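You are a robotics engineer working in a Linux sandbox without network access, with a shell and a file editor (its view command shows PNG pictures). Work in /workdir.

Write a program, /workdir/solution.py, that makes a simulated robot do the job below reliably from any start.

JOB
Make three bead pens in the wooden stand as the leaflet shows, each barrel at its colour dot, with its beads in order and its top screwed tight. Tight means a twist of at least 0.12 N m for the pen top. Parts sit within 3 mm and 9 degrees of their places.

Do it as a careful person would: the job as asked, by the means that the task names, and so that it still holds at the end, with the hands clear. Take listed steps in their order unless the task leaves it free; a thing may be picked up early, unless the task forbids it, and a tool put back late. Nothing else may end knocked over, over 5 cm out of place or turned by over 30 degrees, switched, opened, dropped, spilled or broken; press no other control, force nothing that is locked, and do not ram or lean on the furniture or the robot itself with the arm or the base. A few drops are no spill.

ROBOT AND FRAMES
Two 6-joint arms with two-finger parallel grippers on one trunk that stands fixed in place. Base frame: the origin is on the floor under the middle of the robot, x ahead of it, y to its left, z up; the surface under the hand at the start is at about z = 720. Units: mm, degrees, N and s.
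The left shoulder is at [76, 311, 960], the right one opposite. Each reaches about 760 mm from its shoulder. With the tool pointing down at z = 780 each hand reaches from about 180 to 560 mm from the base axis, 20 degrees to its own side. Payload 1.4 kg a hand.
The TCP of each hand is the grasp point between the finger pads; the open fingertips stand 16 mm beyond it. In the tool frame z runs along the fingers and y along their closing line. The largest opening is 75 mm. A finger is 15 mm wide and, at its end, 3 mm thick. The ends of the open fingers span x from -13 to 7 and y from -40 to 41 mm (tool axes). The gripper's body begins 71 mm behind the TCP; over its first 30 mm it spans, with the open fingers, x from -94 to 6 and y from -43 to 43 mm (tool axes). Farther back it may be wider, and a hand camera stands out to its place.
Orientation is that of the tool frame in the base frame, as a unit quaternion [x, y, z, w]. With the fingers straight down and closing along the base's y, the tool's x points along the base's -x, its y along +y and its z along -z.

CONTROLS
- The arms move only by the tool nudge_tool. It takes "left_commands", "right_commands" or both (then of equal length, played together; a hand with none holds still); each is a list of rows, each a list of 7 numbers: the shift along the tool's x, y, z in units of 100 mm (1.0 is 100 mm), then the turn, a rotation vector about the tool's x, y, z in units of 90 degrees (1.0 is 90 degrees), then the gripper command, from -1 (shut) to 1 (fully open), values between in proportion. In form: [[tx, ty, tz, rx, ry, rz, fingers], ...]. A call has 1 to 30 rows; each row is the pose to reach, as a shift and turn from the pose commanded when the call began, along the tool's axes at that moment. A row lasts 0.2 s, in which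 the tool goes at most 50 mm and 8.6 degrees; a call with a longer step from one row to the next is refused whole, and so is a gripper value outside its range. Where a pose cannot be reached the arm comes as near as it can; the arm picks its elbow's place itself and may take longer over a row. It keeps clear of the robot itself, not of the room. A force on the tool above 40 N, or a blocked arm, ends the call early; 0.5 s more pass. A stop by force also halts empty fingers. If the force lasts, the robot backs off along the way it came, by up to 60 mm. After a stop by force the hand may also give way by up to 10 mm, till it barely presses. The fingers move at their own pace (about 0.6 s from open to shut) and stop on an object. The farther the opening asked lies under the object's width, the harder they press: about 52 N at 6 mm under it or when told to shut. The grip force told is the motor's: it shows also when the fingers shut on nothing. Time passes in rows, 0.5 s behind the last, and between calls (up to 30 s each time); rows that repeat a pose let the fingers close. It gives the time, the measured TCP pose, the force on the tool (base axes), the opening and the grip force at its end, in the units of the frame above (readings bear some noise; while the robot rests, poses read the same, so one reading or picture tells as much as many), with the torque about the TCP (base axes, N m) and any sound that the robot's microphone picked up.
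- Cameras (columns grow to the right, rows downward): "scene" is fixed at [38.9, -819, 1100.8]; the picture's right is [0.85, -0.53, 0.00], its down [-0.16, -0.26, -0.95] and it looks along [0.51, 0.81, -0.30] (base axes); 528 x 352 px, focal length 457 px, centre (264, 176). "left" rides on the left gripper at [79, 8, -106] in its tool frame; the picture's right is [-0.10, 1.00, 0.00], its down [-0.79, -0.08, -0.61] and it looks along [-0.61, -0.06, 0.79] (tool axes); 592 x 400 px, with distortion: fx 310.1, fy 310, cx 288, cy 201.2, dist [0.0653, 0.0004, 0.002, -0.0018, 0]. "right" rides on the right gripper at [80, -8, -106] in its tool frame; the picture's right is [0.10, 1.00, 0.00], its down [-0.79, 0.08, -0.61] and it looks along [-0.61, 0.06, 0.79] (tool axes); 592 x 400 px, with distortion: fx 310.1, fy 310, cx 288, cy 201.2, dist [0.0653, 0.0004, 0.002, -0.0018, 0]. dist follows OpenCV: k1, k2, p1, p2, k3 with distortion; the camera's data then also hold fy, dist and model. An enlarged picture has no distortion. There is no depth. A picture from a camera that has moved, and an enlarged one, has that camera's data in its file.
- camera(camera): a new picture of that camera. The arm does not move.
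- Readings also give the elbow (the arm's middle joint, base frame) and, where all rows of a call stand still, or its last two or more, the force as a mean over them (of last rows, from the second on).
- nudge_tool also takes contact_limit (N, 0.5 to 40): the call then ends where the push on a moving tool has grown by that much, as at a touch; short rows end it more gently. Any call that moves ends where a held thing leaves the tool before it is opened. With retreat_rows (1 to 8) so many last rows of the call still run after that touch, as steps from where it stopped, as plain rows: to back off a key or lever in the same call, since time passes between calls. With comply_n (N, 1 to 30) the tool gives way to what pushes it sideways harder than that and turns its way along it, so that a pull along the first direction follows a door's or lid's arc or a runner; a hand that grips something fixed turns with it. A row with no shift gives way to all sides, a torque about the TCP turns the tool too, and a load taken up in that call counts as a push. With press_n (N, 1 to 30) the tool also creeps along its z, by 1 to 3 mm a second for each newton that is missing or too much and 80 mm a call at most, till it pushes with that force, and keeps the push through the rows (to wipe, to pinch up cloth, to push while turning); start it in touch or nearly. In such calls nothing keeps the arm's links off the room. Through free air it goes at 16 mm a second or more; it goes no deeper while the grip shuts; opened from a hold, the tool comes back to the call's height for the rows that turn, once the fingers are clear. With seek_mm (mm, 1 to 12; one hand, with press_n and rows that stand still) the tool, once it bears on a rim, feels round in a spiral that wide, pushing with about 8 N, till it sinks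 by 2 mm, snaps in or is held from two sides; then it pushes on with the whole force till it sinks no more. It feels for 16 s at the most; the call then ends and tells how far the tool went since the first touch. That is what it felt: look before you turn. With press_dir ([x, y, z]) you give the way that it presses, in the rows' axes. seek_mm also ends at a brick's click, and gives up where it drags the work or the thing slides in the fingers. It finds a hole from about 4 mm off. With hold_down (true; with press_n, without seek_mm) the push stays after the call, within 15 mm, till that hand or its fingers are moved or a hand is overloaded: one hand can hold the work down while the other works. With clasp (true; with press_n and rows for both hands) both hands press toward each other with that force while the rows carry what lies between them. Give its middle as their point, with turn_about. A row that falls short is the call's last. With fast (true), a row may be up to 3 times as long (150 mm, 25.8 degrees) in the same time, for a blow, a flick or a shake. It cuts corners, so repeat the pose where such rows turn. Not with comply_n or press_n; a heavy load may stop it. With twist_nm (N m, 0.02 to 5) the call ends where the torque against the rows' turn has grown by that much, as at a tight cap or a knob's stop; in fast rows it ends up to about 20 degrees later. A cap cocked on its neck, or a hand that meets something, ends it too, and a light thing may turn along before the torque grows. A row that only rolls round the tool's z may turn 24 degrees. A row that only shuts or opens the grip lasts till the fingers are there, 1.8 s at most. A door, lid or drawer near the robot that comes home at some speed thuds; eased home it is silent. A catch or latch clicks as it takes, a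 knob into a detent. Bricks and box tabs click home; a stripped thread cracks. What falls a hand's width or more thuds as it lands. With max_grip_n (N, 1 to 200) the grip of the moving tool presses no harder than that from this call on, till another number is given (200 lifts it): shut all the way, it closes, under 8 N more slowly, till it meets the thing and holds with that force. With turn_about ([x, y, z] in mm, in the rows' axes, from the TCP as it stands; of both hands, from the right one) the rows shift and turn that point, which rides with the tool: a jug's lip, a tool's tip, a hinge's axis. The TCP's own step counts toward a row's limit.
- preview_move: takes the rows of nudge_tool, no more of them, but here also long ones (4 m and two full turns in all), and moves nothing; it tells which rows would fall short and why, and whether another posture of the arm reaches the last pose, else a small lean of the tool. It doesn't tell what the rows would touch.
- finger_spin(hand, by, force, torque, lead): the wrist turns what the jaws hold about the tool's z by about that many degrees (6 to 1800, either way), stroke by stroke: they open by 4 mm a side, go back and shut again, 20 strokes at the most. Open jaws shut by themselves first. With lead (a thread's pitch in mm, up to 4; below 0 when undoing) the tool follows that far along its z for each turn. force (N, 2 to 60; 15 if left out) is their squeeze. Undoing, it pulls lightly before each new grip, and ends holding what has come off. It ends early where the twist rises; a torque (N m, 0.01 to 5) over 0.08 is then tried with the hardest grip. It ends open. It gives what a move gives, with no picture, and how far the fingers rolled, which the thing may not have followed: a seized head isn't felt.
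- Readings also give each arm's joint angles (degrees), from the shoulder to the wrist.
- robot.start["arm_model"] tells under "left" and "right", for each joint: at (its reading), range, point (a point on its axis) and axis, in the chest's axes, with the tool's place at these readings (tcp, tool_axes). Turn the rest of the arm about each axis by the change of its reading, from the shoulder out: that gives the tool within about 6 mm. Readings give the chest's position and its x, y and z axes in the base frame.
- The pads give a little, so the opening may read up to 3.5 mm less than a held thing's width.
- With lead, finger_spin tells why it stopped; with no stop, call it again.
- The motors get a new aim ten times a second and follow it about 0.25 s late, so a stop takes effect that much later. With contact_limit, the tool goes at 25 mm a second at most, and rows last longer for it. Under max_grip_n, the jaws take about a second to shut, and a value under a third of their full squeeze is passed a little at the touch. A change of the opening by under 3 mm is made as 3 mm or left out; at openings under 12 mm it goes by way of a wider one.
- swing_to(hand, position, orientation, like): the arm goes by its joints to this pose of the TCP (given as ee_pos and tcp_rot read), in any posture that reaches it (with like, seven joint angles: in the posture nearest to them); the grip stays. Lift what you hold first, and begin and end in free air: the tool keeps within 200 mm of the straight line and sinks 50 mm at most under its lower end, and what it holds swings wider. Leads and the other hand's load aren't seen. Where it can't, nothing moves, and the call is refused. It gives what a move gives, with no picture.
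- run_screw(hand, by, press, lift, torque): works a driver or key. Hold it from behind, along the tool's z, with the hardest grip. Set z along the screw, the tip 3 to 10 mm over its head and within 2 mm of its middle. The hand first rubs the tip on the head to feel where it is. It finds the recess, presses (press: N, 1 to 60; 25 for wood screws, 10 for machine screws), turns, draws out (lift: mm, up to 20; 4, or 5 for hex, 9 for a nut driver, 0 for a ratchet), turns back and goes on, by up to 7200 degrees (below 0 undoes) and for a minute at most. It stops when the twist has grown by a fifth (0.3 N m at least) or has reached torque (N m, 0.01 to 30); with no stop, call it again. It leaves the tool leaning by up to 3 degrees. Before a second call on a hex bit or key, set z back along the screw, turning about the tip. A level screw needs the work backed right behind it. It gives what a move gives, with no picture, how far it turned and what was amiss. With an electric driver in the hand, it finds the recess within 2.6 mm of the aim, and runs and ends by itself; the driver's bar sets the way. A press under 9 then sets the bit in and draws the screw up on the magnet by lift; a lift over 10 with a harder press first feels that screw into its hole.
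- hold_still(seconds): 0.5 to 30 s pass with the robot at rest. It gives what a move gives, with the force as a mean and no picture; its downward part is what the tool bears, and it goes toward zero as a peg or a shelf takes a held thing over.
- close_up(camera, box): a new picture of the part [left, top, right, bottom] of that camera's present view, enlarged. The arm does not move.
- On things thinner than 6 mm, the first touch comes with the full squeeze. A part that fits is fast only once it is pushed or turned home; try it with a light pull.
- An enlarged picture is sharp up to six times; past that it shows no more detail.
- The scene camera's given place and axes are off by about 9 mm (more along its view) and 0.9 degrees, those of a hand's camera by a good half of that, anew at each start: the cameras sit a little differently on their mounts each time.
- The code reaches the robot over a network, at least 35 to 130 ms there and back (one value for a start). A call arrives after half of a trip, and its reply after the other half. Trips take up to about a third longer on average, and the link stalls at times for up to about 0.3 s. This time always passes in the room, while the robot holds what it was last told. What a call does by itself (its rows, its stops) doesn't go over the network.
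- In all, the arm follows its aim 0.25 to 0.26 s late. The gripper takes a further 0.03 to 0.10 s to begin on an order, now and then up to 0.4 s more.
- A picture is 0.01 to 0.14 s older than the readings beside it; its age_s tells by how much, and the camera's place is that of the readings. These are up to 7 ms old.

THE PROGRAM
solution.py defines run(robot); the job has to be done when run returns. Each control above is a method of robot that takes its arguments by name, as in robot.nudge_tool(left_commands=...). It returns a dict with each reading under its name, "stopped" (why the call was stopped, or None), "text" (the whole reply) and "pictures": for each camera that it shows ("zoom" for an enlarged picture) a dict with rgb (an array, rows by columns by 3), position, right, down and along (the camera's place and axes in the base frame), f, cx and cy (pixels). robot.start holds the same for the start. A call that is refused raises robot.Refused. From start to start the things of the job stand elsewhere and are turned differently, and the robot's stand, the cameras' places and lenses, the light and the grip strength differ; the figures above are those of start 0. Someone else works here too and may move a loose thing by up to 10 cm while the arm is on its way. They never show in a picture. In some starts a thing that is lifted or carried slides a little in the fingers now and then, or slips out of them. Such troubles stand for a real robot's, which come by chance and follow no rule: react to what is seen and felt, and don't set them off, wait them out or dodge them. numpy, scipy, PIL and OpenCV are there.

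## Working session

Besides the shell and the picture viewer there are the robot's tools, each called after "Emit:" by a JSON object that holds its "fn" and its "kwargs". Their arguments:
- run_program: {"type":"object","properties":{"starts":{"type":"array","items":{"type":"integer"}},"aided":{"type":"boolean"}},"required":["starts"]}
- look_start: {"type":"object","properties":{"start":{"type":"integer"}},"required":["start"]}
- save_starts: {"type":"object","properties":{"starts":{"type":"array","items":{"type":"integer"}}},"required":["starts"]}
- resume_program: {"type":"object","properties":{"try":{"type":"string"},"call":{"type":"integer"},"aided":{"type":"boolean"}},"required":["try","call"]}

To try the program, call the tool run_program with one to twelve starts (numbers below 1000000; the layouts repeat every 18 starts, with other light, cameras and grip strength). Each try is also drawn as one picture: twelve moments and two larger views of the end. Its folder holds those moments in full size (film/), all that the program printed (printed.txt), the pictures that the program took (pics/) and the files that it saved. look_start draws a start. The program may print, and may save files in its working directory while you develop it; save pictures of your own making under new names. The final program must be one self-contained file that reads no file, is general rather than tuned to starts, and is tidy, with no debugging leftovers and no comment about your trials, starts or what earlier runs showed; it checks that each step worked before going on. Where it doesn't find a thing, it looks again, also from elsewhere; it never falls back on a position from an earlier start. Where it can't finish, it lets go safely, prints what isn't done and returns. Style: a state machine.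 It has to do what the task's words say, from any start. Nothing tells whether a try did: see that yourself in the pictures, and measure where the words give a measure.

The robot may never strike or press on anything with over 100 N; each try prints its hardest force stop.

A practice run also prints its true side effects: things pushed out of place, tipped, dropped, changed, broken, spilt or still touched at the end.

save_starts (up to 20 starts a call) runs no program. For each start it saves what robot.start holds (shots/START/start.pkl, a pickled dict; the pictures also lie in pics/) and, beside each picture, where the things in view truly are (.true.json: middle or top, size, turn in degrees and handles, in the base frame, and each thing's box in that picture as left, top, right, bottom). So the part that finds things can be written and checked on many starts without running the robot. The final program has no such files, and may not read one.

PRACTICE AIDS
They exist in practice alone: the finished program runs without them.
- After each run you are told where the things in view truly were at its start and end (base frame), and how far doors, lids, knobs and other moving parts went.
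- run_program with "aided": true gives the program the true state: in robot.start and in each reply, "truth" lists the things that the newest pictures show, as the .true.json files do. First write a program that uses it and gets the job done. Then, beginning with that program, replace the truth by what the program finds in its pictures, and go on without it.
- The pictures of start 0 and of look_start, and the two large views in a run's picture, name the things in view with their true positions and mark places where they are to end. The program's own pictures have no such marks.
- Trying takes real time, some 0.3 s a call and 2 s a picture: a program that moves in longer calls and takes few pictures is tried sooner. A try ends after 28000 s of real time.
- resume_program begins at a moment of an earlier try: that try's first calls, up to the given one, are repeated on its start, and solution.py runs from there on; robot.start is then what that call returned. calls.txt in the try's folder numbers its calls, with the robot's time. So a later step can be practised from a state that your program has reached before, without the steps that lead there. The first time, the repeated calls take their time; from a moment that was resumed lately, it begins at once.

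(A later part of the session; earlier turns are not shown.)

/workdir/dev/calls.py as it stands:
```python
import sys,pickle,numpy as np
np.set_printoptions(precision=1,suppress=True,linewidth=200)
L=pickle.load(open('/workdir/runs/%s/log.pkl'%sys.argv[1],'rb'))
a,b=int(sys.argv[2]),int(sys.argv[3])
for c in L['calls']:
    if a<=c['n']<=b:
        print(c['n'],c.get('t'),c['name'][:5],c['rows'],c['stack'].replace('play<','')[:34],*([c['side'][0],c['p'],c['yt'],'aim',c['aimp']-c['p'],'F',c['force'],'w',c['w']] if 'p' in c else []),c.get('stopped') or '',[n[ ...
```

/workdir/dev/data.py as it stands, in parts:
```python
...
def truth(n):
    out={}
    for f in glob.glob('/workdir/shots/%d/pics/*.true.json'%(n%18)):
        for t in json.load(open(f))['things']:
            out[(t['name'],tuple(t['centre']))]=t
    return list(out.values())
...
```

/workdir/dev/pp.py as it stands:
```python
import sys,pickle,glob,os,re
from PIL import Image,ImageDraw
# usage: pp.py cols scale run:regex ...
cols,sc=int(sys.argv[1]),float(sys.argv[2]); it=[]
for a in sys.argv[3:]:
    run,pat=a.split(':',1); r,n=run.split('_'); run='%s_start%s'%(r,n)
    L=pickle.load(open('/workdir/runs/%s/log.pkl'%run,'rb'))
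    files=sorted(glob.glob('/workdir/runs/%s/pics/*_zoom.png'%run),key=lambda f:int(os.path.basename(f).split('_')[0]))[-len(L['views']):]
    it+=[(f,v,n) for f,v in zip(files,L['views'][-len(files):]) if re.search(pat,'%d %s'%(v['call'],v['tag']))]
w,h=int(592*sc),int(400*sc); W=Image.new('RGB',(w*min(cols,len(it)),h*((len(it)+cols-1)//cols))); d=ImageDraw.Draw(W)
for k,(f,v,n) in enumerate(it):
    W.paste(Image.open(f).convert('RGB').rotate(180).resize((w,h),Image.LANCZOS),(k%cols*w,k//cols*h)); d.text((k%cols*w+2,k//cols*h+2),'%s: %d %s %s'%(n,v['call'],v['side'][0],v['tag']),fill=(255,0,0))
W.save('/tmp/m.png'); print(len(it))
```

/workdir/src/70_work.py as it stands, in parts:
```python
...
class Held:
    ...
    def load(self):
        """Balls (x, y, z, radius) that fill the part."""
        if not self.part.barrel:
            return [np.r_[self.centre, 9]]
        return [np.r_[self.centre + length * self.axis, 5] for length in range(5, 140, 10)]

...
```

```bash
cd /workdir; seg(){ awk -v a=$2 -v b=$3 '$1>=a && $1<=b' runs/038_start$1/dbg.txt | cut -c1-150; echo; }; seg 55 235 345; seg 65 300 420; seg 67 345 430
```

```text
 241   hover False was 2.6
 243   held own 0.65 fingers 0.19 [ 2.2 -4.4] arc 0.17 [-2.6  2.1] depth -3.1
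 243   measure [1.1 1.4 6.3] hold [-0.1  0.  -0.1] tip [-3.1  4.8 -6.4] rel [ 3.4 -1.7  5. ]
 257   hover False was 2.8
 260  sunk True [-2.5  2.4  2. ]
 262   held own 0.65 fingers 0.12 [ 2.5 -4. ] arc 0.12 [-2.1  1.9] depth -2.6
 262   measure [1.1 1.4 6.3] hold [-1.1  0.1 -1.4] tip [-6.7  0.9 -6.4] rel [  3.9   3.3 -11.8]
 265   held own 0.64 fingers 0.15 [ 1.9 -5. ] arc 0.15 [-4.3  3.8] depth -5.3
 265   measure [1.1 1.4 6.3] hold [-0.5  0.2 -0.2] tip [-4.  -0.5 -7.4] rel [4.6 2.3 5.3]
 266   hover True was 4.8
 268   held own 0.62 fingers 0.20 [ 1.9 -5. ] arc 0.14 [-3.6  2.6] depth -4.1
 268   measure [1.1 1.4 6.3] hold [ 0.2 -0.1 -0.1] tip [-3.8  1.  -7.6] rel [ 0.4 -2.5  5.1]
 271   hover True was 1.8
 273   held own 0.65 fingers 0.21 [ 2.5 -5. ] arc 0.13 [-2.   0.7] depth -1.9
 273   measure [1.1 1.4 6.3] hold [-0.1 -0.1 -0.3] tip [-3.1  2.3 -7.5] rel [ 0.4 -1.8  5. ]
 274   hover True was 1.2
 276   held own 0.62 fingers 0.21 [ 2.4 -5. ] arc 0.13 [-0.5  0.4] depth -0.6
 276   measure [1.1 1.4 6.3] hold [0.1 0.  0.1] tip [-3.   2.9 -7.2] rel [ 1.  -1.7  4.6]
 279  sunk True [-2.2  1.1  0.7]
 281   held own 0.53 fingers 0.10 [2.7 0.1] arc 0.13 [ 4.2 -0.4] depth 3.4
 281   measure [1.1 1.4 6.3] hold [-0.  -0.  -0.1] tip [-4.4  1.7 -7.2] rel [  0.8  -0.2 -14.1]
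 283 STATE check pink white 385.40
 284 check white 0.20 [ 3.6 -5.5] gap 0.18
 288 check white 0.26 [-3.  -0.8] gap 0.04
 292 check white 0.20 [ 2.4 -4.5] gap 0.12
 296 check white 0.23 [-1.7 -0.1] gap 0.17
 300 check white 0.24 [ 1.2 -0.7] gap 0.21
 300 TROUBLE the white part is not on the pink pen
 300 STATE recover pink white 427.40
 300 STATE look_again pink white 427.40
 301 STATE locate pink white 431.70
 301 STATE fetch pink white 431.70
 301 grip white True left [350.6 197.4 733. ] -19.48 15 15 0.06
 304 confirm white 0.49 [ 1.9 -0.6  0. ]
 311 low white 0.81 [0.4 0.9] -1.20
 311   miss [-0.  -0.8  0. ]
 312 grip 13.80 19.90
 314 STATE place pink white 451.10
 323   held own 0.71 fingers 0.76 [ 1.5 -2.9] arc 0.06 [ 3.8 -3.1] depth 4.5
 323   measure [ 0.6 -1.7 -2.7] hold [ 0.3 -0.   0.4] tip [ 5.9 -0.4 -3.3] rel [-3.7 -2.6 10.8]
 327   hover True was 5.2
 329   held own 0.70 fingers 0.69 [0.1 0. ] arc 0.03 [ 1.4 -1.5] depth 1.9
 329   measure [ 0.7 -1.8 -2.7] hold [ 0.1 -0.  -0. ] tip [ 6.7 -0.6 -3.3] rel [ 0.2 -0.4  4.5]
 331  sunk True [-3.8  2.2  0.2]
 333   held own 0.69 fingers 0.68 [0.  0.5] arc 0.01 [ 1.3 -2.2] depth 2.3
 333   measure [ 0.8 -1.6 -2.2] hold [-0.  -0.  -0.1] tip [ 4.   1.1 -3.3] rel [  0.5  -0.  -11.9]
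 335 STATE check pink white 480.10
 336 check white 0.73 [ 4.2 -1.5] gap 0.09
 336 STATE choose pink white 480.10
 336 STATE locate teal blue 480.10
 336 STATE fetch teal blue 480.10
 336 grip blue True left [ 306.3 -186.9  733.1] -63.19 20 20 0.00
 340 confirm blue 0.73 [ 1.5 -2.2  0. ]

 300   hover True was 3.6
 302   held own 0.69 fingers 0.17 [ 2.4 -2.3] arc 0.22 [-1.6  2.7] depth -2.6
 302   measure [-0.5  5.1  5.3] hold [-0.2  0.   0. ] tip [ 1.5  9.7 -6.3] rel [-0.4 -3.2  4.6]
 306   hover True was 3.0
 308   held own 0.68 fingers 0.18 [ 3.  -3.3] arc 0.21 [-1.   1.5] depth -1.6
 308   measure [-0.5  5.1  5.3] hold [0.1 0.  0.1] tip [ 2.5 11.3 -6.5] rel [ 0.4 -2.6  4.7]
 316   hover True was 2.1
 319  sunk True [-0.9  0.   1.7]
 321   held own 0.58 fingers 0.14 [ 4.5 -5. ] arc 0.17 [-1.8  1.7] depth -2.3
 321   measure [-0.5  5.1  5.3] hold [-1.4  0.1 -1.3] tip [ 0.3  5.2 -6.5] rel [  2.4   6.8 -10.4]
 324   held own 0.62 fingers 0.18 [ 3.9 -5. ] arc 0.22 [-2.3  1.7] depth -2.7
 324   measure [-0.5  5.1  5.3] hold [-0.4  0.1  0.2] tip [ 1.1  6.3 -6.6] rel [5.9 4.2 9.5]
 339   hover False was 6.8
 342   held own 0.56 fingers 0.15 [ 3.7 -5. ] arc 0.18 [-3.5  2. ] depth -3.6
 342   measure [-0.5  5.1  5.3] hold [-0.7  0.2 -0.2] tip [-0.7  4.9 -6.4] rel [4.8 0.1 4.5]
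 349   hover True was 3.1
 351   held own 0.54 fingers 0.19 [ 3.4 -5. ] arc 0.19 [-3.8  1.8] depth -3.8
 351   measure [-0.5  5.1  5.3] hold [-0.1  0.1  0.2] tip [-1.6  4.7 -6.1] rel [ 3.4 -1.3  4.1]
 357   hover True was 1.4
 359   held own 0.53 fingers 0.18 [ 3.6 -5. ] arc 0.19 [-3.8  2. ] depth -3.9
 359   measure [-0.5  5.1  5.3] hold [-0.1  0.   0.1] tip [-1.3  4.7 -6.2] rel [ 2.1 -1.7  5.2]
 362  sunk True [-0.9  1.3  0.4]
 364   held own 0.50 fingers 0.13 [-3.9 -4.9] arc 0.16 [ 4.7 -3. ] depth 5.1
 364   measure [-0.5  5.1  5.3] hold [-0.1  0.1  0.2] tip [-1.9  5.3 -6.2] rel [ -0.1  -1.  -15.1]
 366 STATE check pink white 544.60
 367 check white 0.21 [-0.7 -8.7] gap 0.16
 371 check white 0.27 [ 0.1 -2.6] gap 0.04
 375 check white 0.26 [ 1.  -5.3] gap 0.28
 379 check white 0.19 [-0.8 -4.5] gap 0.08
 384 check white 0.24 [-0.  -3.8] gap 0.20
 384 TROUBLE the white part is not on the pink pen
 384 STATE recover pink white 589.30
 384 STATE look_again pink white 589.30
 385 STATE locate pink white 594.50
 385 STATE fetch pink white 594.50
 385 grip white True left [309.8 301.  733.1] 0.21 10 10 0.56
 388 confirm white 0.56 [1.7 0.2 0. ]
 394 low white 0.85 [-0.6  0.8] -1.22
 394   miss [-3.2  0.7  0. ]
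 400 low white 0.86 [-0.4  0.5] -1.61
 400   miss [-0.9 -0.2  0. ]
 401 grip 14.80 15.10
 403 STATE place pink white 618.80
 410   held own 0.74 fingers 0.31 [-0.7  0.1] arc 0.07 [-2.7  1.6] depth -2.8
 410   measure [-0.6  0.4  0.1] hold [ 0.1 -0.1 -0.3] tip [0.1 0.8 0.1] rel [ 2.1 -1.4 11.8]
 411   hover True was 0.2
 413   held own 0.74 fingers 0.61 [0.2 0.7] arc 0.05 [-1.7  1.3] depth -1.9
 413   measure [-0.4  0.4  0.7] hold [ 0.2 -0.1 -0. ] tip [0.2 0.6 0.5] rel [ 1.3 -0.2  5.3]
 414  sunk True [-1.3  0.9  0.8]
 416   held own 0.68 fingers 0.74 [0.1 0.8] arc 0.02 [ 1.7 -3. ] depth 3.2
 416   measure [-0.2  0.6  1.5] hold [-0.1 -0.  -0.1] tip [-1.2  1.9  0.5] rel [ -0.6   0.8 -10.2]
 418 STATE check pink white 640.80
 419 check white 0.82 [0.1 2. ] gap 0.09
 419 STATE choose pink white 640.80
 419 STATE locate teal blue 640.80
 419 STATE fetch teal blue 640.80
 419 grip blue True left [ 237.7 -124.4  733.1] -77.31 20 20 0.04

 354   hover True was 6.6
 356   held own 0.70 fingers 0.18 [-3.2 -1.8] arc 0.19 [ 9.3 -0.7] depth -8.5
 356   measure [ 1.3 -8.3  8.3] hold [-0.  0. -0.] tip [-0.5 -3.  -5.4] rel [ 6.2 -0.5  6.2]
 361   hover True was 5.4
 363  sunk True [-0.2 -1.3  1.5]
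 365   held own 0.65 fingers 0.19 [-1.9 -0.1] arc 0.27 [ 9.5 -0.5] depth -8.6
 365   measure [  4.7 -10.6   5.6] hold [ 4.6 -0.5 -7. ] tip [-2.5 -3.5 -5.4] rel [  1.3 -10.1 -11.2]
 368   held own 0.80 fingers 0.21 [0.9 2.8] arc 0.27 [ 2.4 -1.2] depth -2.0
 368   measure [  5.2 -11.2   4. ] hold [ 0.9  0.1 -2. ] tip [-10.1  -0.5  -1.4] rel [ 10.9 -12.8   5.2]
 373   hover True was 16.9
 376   held own 0.76 fingers 0.16 [0.6 5. ] arc 0.28 [ 4.7 -1.7] depth -4.1
 376   measure [  6.7 -12.4   1.5] hold [ 2.3  0.  -3.6] tip [-16.    0.3   1.6] rel [ 5.9 -4.8  0.6]
 379   hover True was 7.6
 382   held own 0.55 fingers 0.19 [-3.2  5. ] arc 0.32 [-2.  -3.2] depth 2.1
 382   measure [  4.9 -12.1  -1.1] hold [-1.3  0.1  1.6] tip [-20.6   0.5   1.6] rel [4.6 2.2 1.8]
 390   hover True was 4.7
 392   held own 0.68 fingers 0.11 [3.9 4.4] arc 0.39 [-2.3 -2.2] depth 2.4
 392   measure [  3.3 -11.8  -2.7] hold [-1.3  0.   2. ] tip [-24.9   1.2   1.6] rel [5.  2.6 2.7]
 399   hover True was 5.1
 400  sunk True [-0.9 -1.2  0.8]
 402   held own 0.76 fingers 0.09 [4.9 5. ] arc 0.29 [-0.1  0.5] depth 0.0
 402   measure [  3.5 -11.7  -2.2] hold [0.2 0.1 0.2] tip [-28.2   1.8   1.6] rel [  2.3  -2.3 -10.2]
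 404 STATE check purple purple 600.60
 405 check purple 0.19 [-2.1 -4.3] gap 0.69
 409 check purple 0.33 [-0.6  0.6] gap 0.61
 413 check purple 0.24 [ 1.  -6.5] gap 0.61
 417 check purple 0.27 [1.4 0.9] gap 0.69
 421 check purple 0.23 [ 2.9 -0.6] gap 0.72
 421 TROUBLE the purple part is not on the purple pen
 421 STATE recover purple purple 645.30
 421 STATE look_again purple purple 645.30
 422 STATE locate purple purple 649.40
```

```bash
cd /workdir; awk '$1>=215 && $1<=243' runs/038_start55/dbg.txt | cut -c1-150; awk '$1>=280 && $1<=300' runs/038_start65/dbg.txt | cut -c1-150;  awk '$1>=325 && $1<=354' runs/038_start67/dbg.txt | cut -c1-150; python3 dev/pp.py 4 0.6 038_55:'^(22[0-9]|23[0-4]) measure' 038_65:'^(28|29)[0-9] measure' 038_67:'^(33|34)[0-9] measure'
```

```text
 216   held own 0.71 fingers 0.17 [ 0.3 -1.2] arc 0.18 [-3.2  1. ] depth -2.9
 216   measure [1.1 1.4 6.3] hold [-0.  -0.  -0.1] tip [ 1.2  1.7 -4.4] rel [ 3.7 -4.5  7. ]
 225   hover True was 4.5
 227   held own 0.67 fingers 0.18 [ 1.5 -2.6] arc 0.14 [-1.3  2.4] depth -2.3
 227   measure [1.1 1.4 6.3] hold [ 0.1 -0.   0.1] tip [-0.9  4.2 -5.6] rel [ 2.6 -2.8  6.1]
 241   hover False was 2.6
 243   held own 0.65 fingers 0.19 [ 2.2 -4.4] arc 0.17 [-2.6  2.1] depth -3.1
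 243   measure [1.1 1.4 6.3] hold [-0.1  0.  -0.1] tip [-3.1  4.8 -6.4] rel [ 3.4 -1.7  5. ]
 284   hover True was 3.2
 286  sunk True [-2.   0.8 -0.3]
 288   held own 0.66 fingers 0.08 [1.5 3.3] arc 0.14 [-1.3  1.5] depth -1.8
 288   measure [-0.5  5.1  5.3] hold [ 0.2 -0.1 -0.2] tip [-11.7   4.   -4.6] rel [  3.9   2.  -13.5]
 291   held own 0.75 fingers 0.20 [ 1.4 -1.6] arc 0.22 [-2.5  3.5] depth -3.7
 291   measure [-0.5  5.1  5.3] hold [-0.1  0.   0. ] tip [-1.6  4.  -5.8] rel [-0.1 -1.3 11. ]
 295   hover True was 2.5
 297   held own 0.68 fingers 0.17 [ 2.  -2.2] arc 0.21 [-1.5  1.7] depth -2.0
 297   measure [-0.5  5.1  5.3] hold [ 0.  -0.  -0.1] tip [-0.2  7.5 -6.3] rel [-0.6 -3.7  4.6]
 300   hover True was 3.6
 325   held own 0.75 fingers 0.33 [8.2 8.5] arc 0.11 [-0.8  1.4] depth 0.6
 325   measure [ 1.3 -8.3  8.3] hold [1.3 0.2 0.9] tip [ 7.   4.1 -1.9] rel [ -5.6 -11.6  19.5]
 332   hover True was 16.4
 335   held own 0.77 fingers 0.20 [-1.8 -1.7] arc 0.16 [-1.8  0.3] depth 1.7
 335   measure [ 1.3 -8.3  8.3] hold [ 0.   0.1 -0. ] tip [10.8 -4.1 -4.6] rel [-3.1  9.1  7.4]
 339   hover True was 9.0
 342   held own 0.69 fingers 0.19 [-2.4 -1.1] arc 0.14 [-0.4 -0.7] depth 0.4
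 342   measure [ 1.3 -8.3  8.3] hold [-0.1  0.  -0.1] tip [ 4.4 -4.7 -4.4] rel [7.3 1.2 4.1]
 354   hover True was 6.6
12
```

View /tmp/m.png

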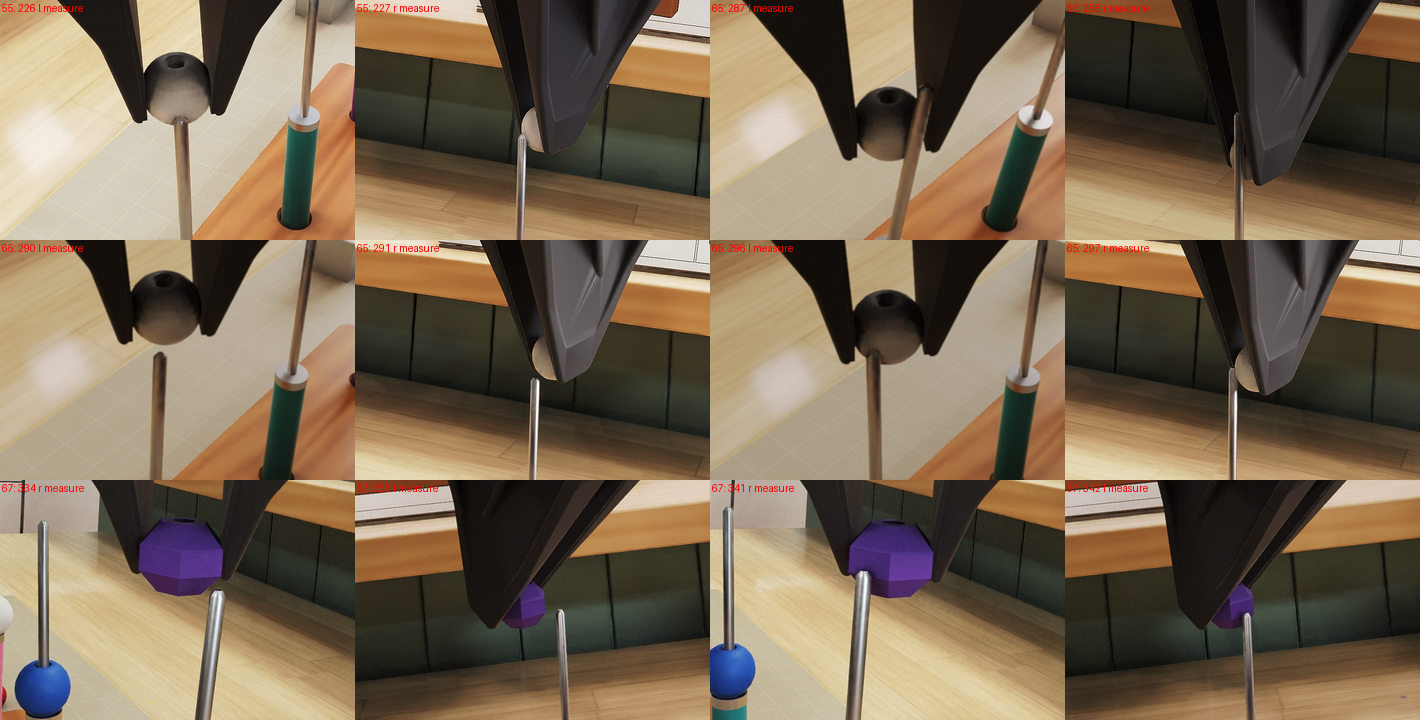

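```bash
cd /workdir; python3 dev/pp.py 6 0.42 038_54:'^68[23] measure' 038_57:'^50[34] measure' 038_58:'^(61[78]|71[34]|93[45]) measure' 038_59:'^(110[45]|114[12]) measure' 038_62:'^(379|380|442|443) measure' 038_65:'^78[01] measure' 038_66:'^(100[45]|102[78]|108[23]|110[89]|1199|1200) measure'
```

```text
29
```

View /tmp/m.png

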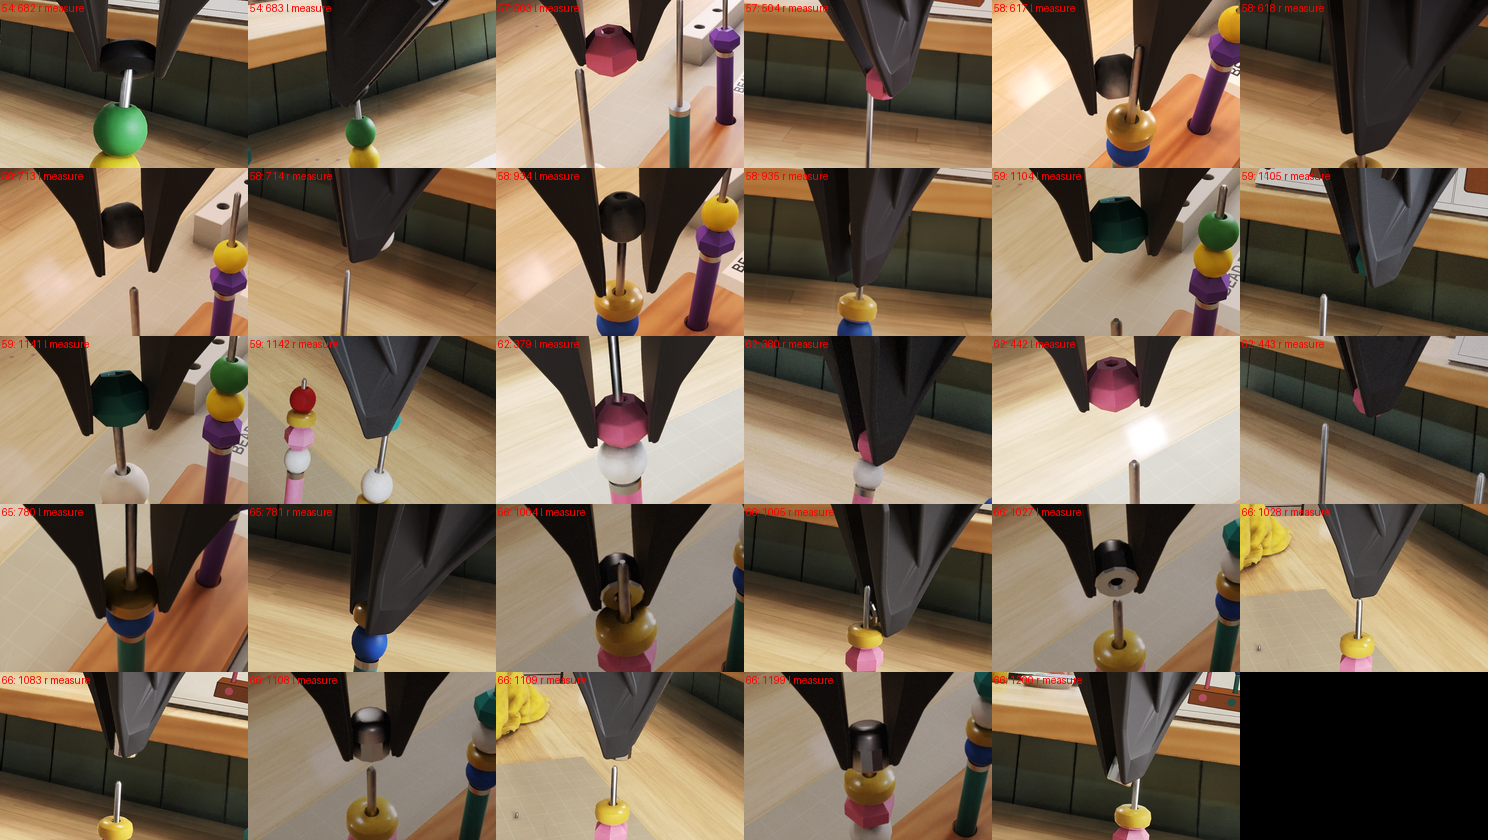

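```bash
cd /workdir; seg(){ awk -v a=$2 -v b=$3 '$1>=a && $1<=b' runs/038_start$1/dbg.txt | grep -v STATE | cut -c1-130; echo; }; seg 59 195 262; seg 59 530 615; seg 62 470 512;  seg 69 570 613; python3 dev/calls.py 038_start59 196 239 | cut -c1-170 | head -46
```

```text
 197 confirm white 0.64 [ 0.4 -0.3  0. ]
 206 low white 0.78 [-0.2  2.6] -4.99
 206   miss [ 4.1 -0.4  0. ]
 214 low white 0.69 [-0.4  0.4] -2.34
 214   miss [-5.5  0.5  0. ]
 223 low white 0.80 [0.1 2.7] -5.05
 223   miss [ 5.2 -1.3  0. ]
 232 low white 0.63 [-0.1 -0.3] -1.20
 232   miss [-7.   0.7  0. ]
 239 TROUBLE the white part did not come between the fingers
 242 study upright white white 0.75
 242 grip white True left [399.7 212.1 732.9] -14.49 20 20 0.06
 245 confirm white 0.63 [-0.5  0.6  0. ]
 253 low white 0.82 [0.3 2.5] -3.15
 253   miss [ 2.2 -0.5  0. ]
 254 grip 14.50 18.00

 535 low yellow 0.73 [0.2 2.7] -5.04
 535   miss [ 5.5 -0.9  0. ]
 544 low yellow 0.58 [ 0.3 -1.3] -0.98
 544   miss [-9.4  0.6  0. ]
 554 low yellow 0.71 [0.3 2.6] -5.02
 554   miss [10.5 -0.4  0. ]
 564 low yellow 0.59 [ 0.4 -1.8] -0.86
 564   miss [-10.5   1.    0. ]
 570 TROUBLE the yellow part did not come between the fingers
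 573 study upright yellow yellow 0.71
 573 grip yellow True left [459.4 221.3 733. ] -61.13 25 25 1.32
 576 confirm yellow 0.60 [-0.1  3.1  0. ]
 585 low yellow 0.81 [-1.3  2.1] -5.25
 585   miss [4.6 1.5 0. ]
 593 low yellow 0.75 [-1.2 -0.7] -1.60
 593   miss [-6.1 -0.7  0. ]
 600 low yellow 0.79 [-0.9  2.1] -5.15
 600   miss [5.7 1.1 0. ]
 610 low yellow 0.76 [-0.8 -0.4] -2.24
 610   miss [-4.8 -0.5  0. ]
 615 TROUBLE the yellow part did not come between the fingers

 478 low pink 0.51 [-0.1  1.9] -5.29
 478   miss [3.7 0.  0. ]
 485 low pink 0.56 [0.  0.1] -2.12
 485   miss [-3.6 -0.2  0. ]
 493 low pink 0.53 [-0.   1.9] -5.10
 493   miss [4.  0.4 0. ]
 506 low pink 0.56 [0. 0.] -1.54
 506   miss [-4.6  0.4  0. ]
 512 TROUBLE the pink part did not come between the fingers

 570 check green 0.81 [-1.1 -3.8] gap 0.06
 570 grip red True left [621.  215.2 732.9] -8.60 30 30 0.49
 574 confirm red 0.77 [-1.6 -1.1  0. ]
 582 low red 0.77 [0.8 1.7] -3.83
 582   miss [ 4.8 -1.   0. ]
 589 low red 0.73 [ 0.5 -0. ] -1.12
 589   miss [-3.7  0.3  0. ]
 599 low red 0.76 [0.7 1.8] -4.13
 599   miss [ 4.4 -0.6  0. ]
 607 low red 0.72 [ 0.4 -0.4] -1.02
 607   miss [-6.2  0.5  0. ]
 613 TROUBLE the red part did not come between the fingers

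196 303.4 hold_ 0 rest<look<reach_for<fetch<run l [458.9 315.5 791.2] [ 2.4 20.4] aim [-4.1  3.3 -8.4] F [ 0.2 -0.8  2. ] w 26.5  
197 None close 0 look<reach_for<fetch<run<run  
198 305.2 nudge 5 follow<go<straddle<take l [458.6 315.5 766. ] [ 2.4 20.6] aim [-4.2 -3.3 -9.1] F [0.1 0.  0.9] w 26.5  
199 306.8 nudge 5 follow<go<hover<straddle l [464.9 315.8 750.4] [ 2.4 20.6] aim [ 5.8 -0.5 -2.9] F [-3.6 -0.5  1.3] w 26.5  
200 307.9 nudge 3 trim<settle<hover<straddle l [462.6 315.2 748. ] [ 2.3 20. ] aim [ 4.5 -0.3  1.4] F [-1.2  0.7  0.8] w 26.5  
201 309.3 nudge 4 dip<touch_down<straddle<take l [460.6 315.1 744. ] [ 2.3 19.3] aim [-0.5 -0.5 -5.8] F [-3.2  0.3  0.4] w 26.5  
202 310.5 nudge 3 dip<touch_down<straddle<take l [458.8 315.  740.5] [ 2.3 18.8] aim [-0.5 -0.5 -5.3] F [-2.6  0.1  1.1] w 26.5  
203 311.6 nudge 3 dip<touch_down<straddle<take l [458.4 315.  739.6] [ 2.3 18.7] aim [-1.9 -0.5 -7.5] F [-1.1 -0.4  0.9] w 26.5  
204 312.8 nudge 3 dip<touch_down<straddle<take l [457.8 315.  738.6] [ 2.3 18.6] aim [-3.2 -0.6 -9.6] F [-3.3 -0.3  3.9] w 26.5  
205 313.8 hold_ 0 rest<look<straddle<take<fetch l [457.8 315.  738.5] [ 2.3 18.6] aim [-3.1 -0.6 -9.5] F [-3.   0.   5.4] w 26.5  
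206 None close 0 look<straddle<take<fetch<run  
207 315.2 nudge 4 dip<straddle<take<fetch l [458.3 315.  738.6] [ 2.3 18.7] aim [ 8.8 -0.1 12.3] F [ 0.3 -0.2 -1.5] w 26.5  
208 317.0 nudge 6 trim<settle<hover<straddle l [465.1 315.1 741.3] [ 2.3 19.8] aim [ 2.1 -0.4  2.6] F [ 2.1  0.6 -1. ] w 26.5  
209 318.2 nudge 3 trim<settle<hover<straddle l [463.8 314.9 741.2] [ 2.3 19.5] aim [ 2.7 -0.3  2.3] F [ 1.5  0.6 -1.3] w 26.5  
210 319.1 nudge 2 dip<touch_down<straddle<take l [463.8 314.9 741.2] [ 2.3 19.5] aim [ 5.3 -0.2  8.4] F [ 1.5 -0.2 -0.9] w 26.5  
211 320.3 nudge 3 dip<touch_down<straddle<take l [463.8 314.9 741.2] [ 2.2 19.5] aim [ 3.6 -0.3  5.3] F [ 0.3 -0.2 -0.1] w 26.5  
212 321.5 nudge 3 dip<touch_down<straddle<take l [463.9 314.9 741.2] [ 2.2 19.5] aim [ 1.8 -0.3  2.2] F [ 0.1  1.1 -0.1] w 26.5  
213 322.6 nudge 3 dip<touch_down<straddle<take l [463.9 314.9 741.2] [ 2.2 19.5] aim [ 0.1 -0.4 -0.9] F [0.3 0.5 1.1] w 26.5  
214 None close 0 look<straddle<take<fetch<run  
215 324.0 nudge 4 dip<straddle<take<fetch l [465.1 315.  743. ] [ 2.2 19.9] aim [ 5.7 -0.2 10. ] F [ 2.2 -0.7 -2.8] w 26.5  
216 325.8 nudge 6 trim<settle<hover<straddle l [459.2 314.7 741.9] [ 2.2 18.6] aim [1.3 0.3 3.3] F [-0.9 -0.5 -0.7] w 26.5  
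217 327.0 nudge 3 trim<settle<hover<straddle l [459.7 315.  742.9] [ 2.3 18.7] aim [1.4 0.7 2.7] F [ 1.2  0.3 -1.5] w 26.5  
218 328.1 nudge 3 trim<settle<hover<straddle l [460.1 315.6 743.6] [ 2.3 18.8] aim [1.4 0.2 2.5] F [ 1.   0.  -0.7] w 26.5  
219 329.1 nudge 2 dip<touch_down<straddle<take l [460.  315.6 743.5] [ 2.3 18.8] aim [-3.2  0.  -6. ] F [-2.   0.   1.9] w 26.5  
220 330.2 nudge 3 dip<touch_down<straddle<take l [459.  315.6 741.9] [ 2.3 18.5] aim [-4.   0.  -7.5] F [-0.7  0.2  1.9] w 26.5  
221 331.4 nudge 3 dip<touch_down<straddle<take l [456.9 315.5 738.5] [ 2.3 18. ] aim [-3.7  0.  -7.1] F [-3.1  0.5  3.3] w 26.5  
222 332.6 nudge 3 dip<touch_down<straddle<take l [456.9 315.5 738.5] [ 2.3 18. ] aim [ -5.6  -0.1 -10.2] F [-1.7  0.2  4.5] w 26.5  
223 None close 0 look<straddle<take<fetch<run  
224 334.0 nudge 4 dip<straddle<take<fetch l [457.7 315.6 739.3] [ 2.3 18.2] aim [ 6.1  0.4 10.7] F [ 2.9 -0.2 -1.9] w 26.5  
225 335.8 nudge 6 trim<settle<hover<straddle l [463.4 314.3 743.2] [ 2.2 19.6] aim [ 3.  -1.2  0.6] F [0.1 0.9 0. ] w 26.5  
226 336.9 nudge 3 trim<settle<hover<straddle l [463.5 315.1 743.2] [ 2.3 19.6] aim [ 2.1 -1.  -0.6] F [ 0.   0.9 -0.1] w 26.5  
227 338.1 nudge 3 trim<settle<hover<straddle l [464.  314.6 742.4] [ 2.2 19.6] aim [ 1.2 -0.2 -0.7] F [-0.9 -0.2  0.9] w 26.5  
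228 339.0 nudge 2 dip<touch_down<straddle<take l [464.  314.6 742.4] [ 2.2 19.6] aim [5.6 0.2 7.5] F [-0.5  0.1 -0.5] w 26.5  
229 340.2 nudge 3 dip<touch_down<straddle<take l [464.1 314.6 742.4] [ 2.2 19.7] aim [3.8 0.1 4.3] F [ 0.2 -0.1 -0.4] w 26.5  
230 341.4 nudge 3 dip<touch_down<straddle<take l [464.1 314.6 742.4] [ 2.2 19.7] aim [2.1 0.  1.2] F [-0.4  0.1  1.4] w 26.5  
231 342.5 nudge 3 dip<touch_down<straddle<take l [464.1 314.6 742.4] [ 2.2 19.7] aim [ 0.4 -0.  -1.9] F [-1.3 -0.5  0.8] w 26.5  
232 None close 0 look<straddle<take<fetch<run  
233 343.9 nudge 4 dip<straddle<take<fetch l [464.3 314.6 742.4] [ 2.2 19.7] aim [ 7.8  0.4 12.3] F [-1.3 -0.4 -2.2] w 26.5  
234 345.7 nudge 6 trim<settle<hover<straddle l [457.1 315.3 741.5] [ 2.3 18. ] aim [ 4.2 -0.1  7.5] F [ 0.1 -0.1 -1.4] w 26.5  
235 347.5 nudge 6 trim<settle<hover<straddle l [457.8 315.  742.5] [ 2.3 18.2] aim [4.5 0.2 8.1] F [ 0.5 -0.8 -1.2] w 26.5  
236 348.6 nudge 3 trim<settle<hover<straddle l [461.4 315.1 749. ] [ 2.3 19.1] aim [ 0.   0.1 -0.3] F [1.1 1.  0.2] w 26.5  
237 349.8 nudge 3 trim<settle<hover<straddle l [460.  315.3 746.9] [ 2.3 19.1] aim [0.5 0.1 0.6] F [-0.7 -0.7  0.2] w 26.5  
238 350.9 nudge 3 trim<settle<hover<straddle l [459.  315.2 745.4] [ 2.3 19.2] aim [2.3 0.2 1.5] F [-1.9  0.7 -0.8] w 26.5  
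239 352.9 nudge 7 follow<go<shift<straddle l [462.8 315.4 791.4] [ 2.3 19.6] aim [ 5.5  1.2 12.6] F [ 0.1 -0.7 -2.3] w 26.5  
```

```bash
cd /workdir; seg(){ awk -v a=$2 -v b=$3 '$1>=a && $1<=b' runs/038_start$1/dbg.txt | grep -v "STATE \(recover\|look_again\|locate\|choose\)" | cut -c1-140; echo; }; seg 65 505 584; grep -n "study\|axis" runs/038_start57/dbg.txt | head -20 | cut -c1-120; seg 57 255 296; seg 66 840 940 | grep -v hover
```

```text
 506   hover True was 2.9
 508   held own 0.71 fingers 0.21 [2.5 5. ] arc 0.34 [-0.8 -1. ] depth 1.0
 508   measure [-1.4 -0.9  0.3] hold [-0.6 -0.   0.9] tip [ 1.   1.2 -0.5] rel [0.2 1.  3.2]
 509  sunk True [-0.7  0.4  1.2]
 511   held own 0.68 fingers 0.19 [-2.   0.3] arc 0.34 [-0.2  0. ] depth 0.2
 511   measure [-1.4 -0.8  0.4] hold [-0.2 -0.   0.2] tip [-0.7  0.6 -0.5] rel [ -0.2  -0.2 -10.7]
 513 STATE check purple purple 782.00
 514 check purple 0.80 [-1. -3.] gap 0.05
 514 STATE fetch pink pink 782.00
 514 grip pink False right [ 197.1 -187.4  727.1] -0.00 -25 -25 70.56
 518 confirm by outline pink 0.42
 518 confirm pink 0.42 [ 0.1 -0.5  0. ]
 525 low pink 0.64 [-1.2 -0.7] 3.00
 525   miss [-3.8 -2.4  0. ]
 537 low pink 0.47 [-1.   0.4] 0.39
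 537   miss [6.7 2.7 0. ]
 543 low pink 0.59 [-1.3 -0.5] 1.67
 543   miss [ 0.7 -0.8  0. ]
 544 grip 17.80 21.00
 546 STATE move pink pink 827.90
 546   spots 10 31.25
 546 set down [321.5 -95.2 726. ] -36.93 -25 [-0.7  0.5  0.6] [-3.4  0.   7.2]
 551   down [-8.7 -4.3 -0.8] [-1.1 -0.7  4.8] 17.80
 557 study pink [313.1 -99.4 733. ] 0.44
 560 study pink [313.8 -99.7 733. ] 0.56
 563 study pink [ 314.3 -100.5  733. ] 0.39
 563   axis [-0.67, 0.39, 0.63] 0.75 0.40 [0.5 0.5]
 563 STATE fetch pink pink 865.50
 563 grip pink False left [313.7 -99.7 732.7] -30.00 25 -25.00 28.00
 568 confirm by outline pink None
 568 TROUBLE the pink part is not where it was
 572 study pink [313.7 -99.7 733. ] 0.42
 575 study pink [ 314.3 -100.5  733. ] 0.57
 578 study pink [ 314.4 -100.6  733. ] 0.39
 578   axis [-0.67, 0.39, 0.63] 0.64 0.13 [0.4 0.4]
 578 STATE fetch pink pink 904.80
 578 grip pink False left [ 314.2 -100.4  732.9] -30.00 25 -25.00 28.00
 583 confirm by outline pink None
 583 TROUBLE the pink part is not where it was

2:  67 study blue [ 323.7 -329.2  733. ] 0.38
3:  70 study blue [ 324.6 -326.7  733. ] 0.42
4:  73 study blue [ 326.6 -330.3  733. ] 0.41
5:  73   axis [0.85, -0.49, 0.19] 0.42 -0.00 [0.4 0.4]
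6:  76 study blue [ 161.3 -229.3  727. ] 0.79
7:  79 study blue [ 162.4 -227.   727. ] 0.87
8:  79   axis [-0.92, 0.34, 0.19] 0.89 0.00 [0.8 0.8]
9:  82 study top [ 284.9 -170.3  733. ] 0.70
10:  85 study top [ 286.6 -169.2  733. ] 0.63
11:  88 study top [ 287.7 -168.2  733. ] 0.55
12:  88   axis [0.0, 0.0, 1.0] 0.68 0.00 [0.7 0.7]
13:  92 study top [267.4  39.9 733. ] 0.46
14:  95 study top [270.   38.9 733. ] 0.50
15:  98 study top [268.9  38.1 733. ] 0.62
16:  98   axis [0.0, 0.0, 1.0] 0.62 0.00 [0.6 0.6]
17: 102 study top [205.9 -42.  733. ] 0.60
18: 105 study top [205.  -41.8 733. ] 0.68
19: 108 study top [208.1 -39.8 733. ] 0.67
20: 108   axis [0.0, 0.0, 1.0] 0.68 0.00 [0.7 0.7]
88: 289 study blue [ 163.3 -226.2  727. ] 0.84
 262   hover True was 7.3
 265   held own 0.62 fingers 0.16 [ 1.2 -3.8] arc 0.20 [-3.9  3.4] depth -4.9
 265   measure [0.9 5.4 7.1] hold [0.  0.  0.1] tip [ 13.5  -9.5 -18.5] rel [-2.1  3.3  4. ]
 278   hover True was 5.0
 280  sunk True [-1.3  2.3  1.9]
 282   held own 0.63 fingers 0.20 [ 0.7 -5. ] arc 0.22 [-4.  3.] depth -4.8
 282   measure [0.9 5.4 7.1] hold [0.1 0.  0.2] tip [ 12.3  -9.2 -18.5] rel [ -1.2   2.3 -12.4]
 284 STATE check pink white 448.00
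 285 check white 0.63 [ 0.1 -7.1] gap 0.03
 285 STATE fetch teal blue 448.00
 285 TROUBLE the blue part is out of reach
 289 study blue [ 163.3 -226.2  727. ] 0.84
 292 study blue [ 163.  -226.8  727. ] 0.88
 295 study blue [ 163.  -226.3  727. ] 0.84
 295   axis [-0.92, 0.34, 0.19] 0.88 0.00 [0.8 0.8]
 295 STATE fetch teal blue 467.00
 295 TROUBLE the blue part is out of reach

 840   held own 0.75 fingers 0.18 [-2.1  3.6] arc 0.37 [0.1 0.7] depth -0.1
 840   measure [-1.  0. -4.] hold [-0.   0.  -0.2] tip [-0.7 -1.9 -3.9] rel [ 1.3 -0.9  5.4]
 848   held own 0.73 fingers 0.19 [-2.1  3.8] arc 0.37 [-0.2  0.9] depth -0.5
 848   measure [-0.6 -0.1 -3.3] hold [ 0.3  0.  -0.4] tip [ 0.  -1.6 -3.3] rel [ 0.3 -0.7  5.4]
 850  sunk True [-4.7  2.5  0.6]
 852   held own 0.73 fingers 0.16 [ 3.1 -3.4] arc 0.35 [0.1 0.6] depth -0.1
 852   bead below 0.75 [-1.9  0.2]
 852   bead below 0.56 [ 1.4 -0.9]
 852   measure [-0.3 -0.3 -2.8] hold [ 0.1 -0.  -0.1] tip [-2.9 -0.3 -3.3] rel [  0.8  -0.4 -13. ]
 854 STATE check teal teal 1217.50
 855 check teal 0.74 [-0.2 -2.9] gap 0.17
 855 STATE fetch purple black 1217.50
 855 grip black True left [448.1 296.7 730. ] -20.49 40 40 3.32
 859 confirm black 0.54 [-1.8 -2.1  0. ]
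 866 low black 0.59 [1.  0.6] -3.29
 866   miss [ 0.9 -1.8  0. ]
 867 grip 15.60 18.80
 869 STATE place purple black 1241.30
 876   held own 0.64 fingers 0.31 [-9.8  3.3] arc 0.13 [-7.2  2.1] depth -7.3
 876   measure [-2.1  9.6  3.2] hold [0.1 0.1 0.3] tip [ 2.4 -4.3 -7.8] rel [-3.  13.5 22.3]
 890   held own 0.58 fingers 0.14 [4.3 2.9] arc 0.23 [ 7.5 -6.1] depth 7.9
 890   measure [-2.1  9.6  3.2] hold [-0.1  0.  -0.1] tip [-1.4 -3.  -4.9] rel [ 4.4 -1.4  1.2]
 901   held own 0.66 fingers 0.14 [4.1 5. ] arc 0.29 [ 7.4 -4.2] depth 7.3
 901   bead below 0.41 [ 2.6 -0.8]
 901   measure [-4.9  8.   1.6] hold [-3.8 -0.5  6.2] tip [-6.1 -1.4 -4.9] rel [ 5.8 -9.2  0.3]
 907   held own 0.59 fingers 0.13 [2.8 3. ] arc 0.32 [0.4 0.4] depth 0.2
 907   measure [-4.8  7.8  2.1] hold [ 0.3 -0.1  0.4] tip [-0.9  4.6 -2. ] rel [-4.4 -7.   1.7]
 913  sunk True [-1.   0.1  0.3]
 916   held own 0.48 fingers 0.10 [5.  4.7] arc 0.29 [-0.1  1.7] depth -0.5
 916   bead below 0.66 [-0.7  1.8]
 916   bead below 0.65 [ 0.3 -0.3]
 916   measure [-4.1  7.7  3.5] hold [ 0.2  0.1 -0.4] tip [-1.6  5.1 -2. ] rel [ -0.5   0.9 -10.3]
 918 STATE check purple black 1305.60
 919 check black 0.49 [-4.8  0.3] gap 0.03
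 919 STATE fetch pink top 1305.60
 919 grip top True left [338.2   5.1 733.3] -46.69 20 20 0.00
 923 confirm by outline top 0.63
 923 confirm top 0.63 [ 0.3 -0.4  0. ]
 930 low top 0.70 [0.7 0.1] -1.06
 930   miss [-1.5 -1.2  0. ]
 931 grip 11.20 21.00
 933 STATE place pink top 1330.30
 940   held own 0.58 fingers 0.30 [-3.3  4.7] arc 0.12 [ 2.5 -1.3] depth 2.9
 940   bead below 0.74 [ 3.1 -4.3]
 940   bead below 0.79 [-1.   2.6]
 940   measure [-0.2  3.5  4.6] hold [0.1 0.  0.1] tip [ 1.6 -2.4 -5.1] rel [ 1.6  4.1 18.8]
```

```bash
cd /workdir; cat > dev/truth.py <<'EOF'
import sys,pickle,numpy as np
# usage: truth.py RUN call name
L=pickle.load(open('/workdir/runs/%s/log.pkl'%sys.argv[1],'rb')); n=int(sys.argv[2])
last={}
for c in L['calls']:
    if c['n']<=n and c.get('truth'):
        for t in c['truth']:
            if sys.argv[3] in t['name']: print(c['n'],t['name'],t['centre'],t.get('tilt'),t.get('yaw')) if c['n']>n-int(sys.argv[4]) else 0
EOF
python3 dev/truth.py 038_start57 296 round 12 | tail -4; python3 - <<'EOF'
import pickle
L=pickle.load(open('/workdir/runs/038_start57/log.pkl','rb'))
c=[c for c in L['calls'] if c.get('truth')][5]
print(c['name'],c['truth'][0])
print(sum(bool(c.get('truth')) for c in L['calls']),{c['name'] for c in L['calls'] if c.get('truth')})
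EOF
```

```text
296 round bead [427.0, 129.0, 733.0] 0 169.0
296 round bead [171.0, -226.0, 727.0] 104 78.0
296 round bead [363.0, 21.0, 823.0] 3 11.0
296 round bead [410.0, 217.0, 733.0] 0 -24.0
swing_to {'name': 'pen barrel', 'centre': [445.0, -370.0, 796.0], 'size': [10.0, 10.0, 140.0], 'yaw': -90.0, 'tilt': 0, 'foot_top_z': [726.0, 866.0]}
504 {'hold_still', 'nudge_tool', 'close_up', 'swing_to'}
```

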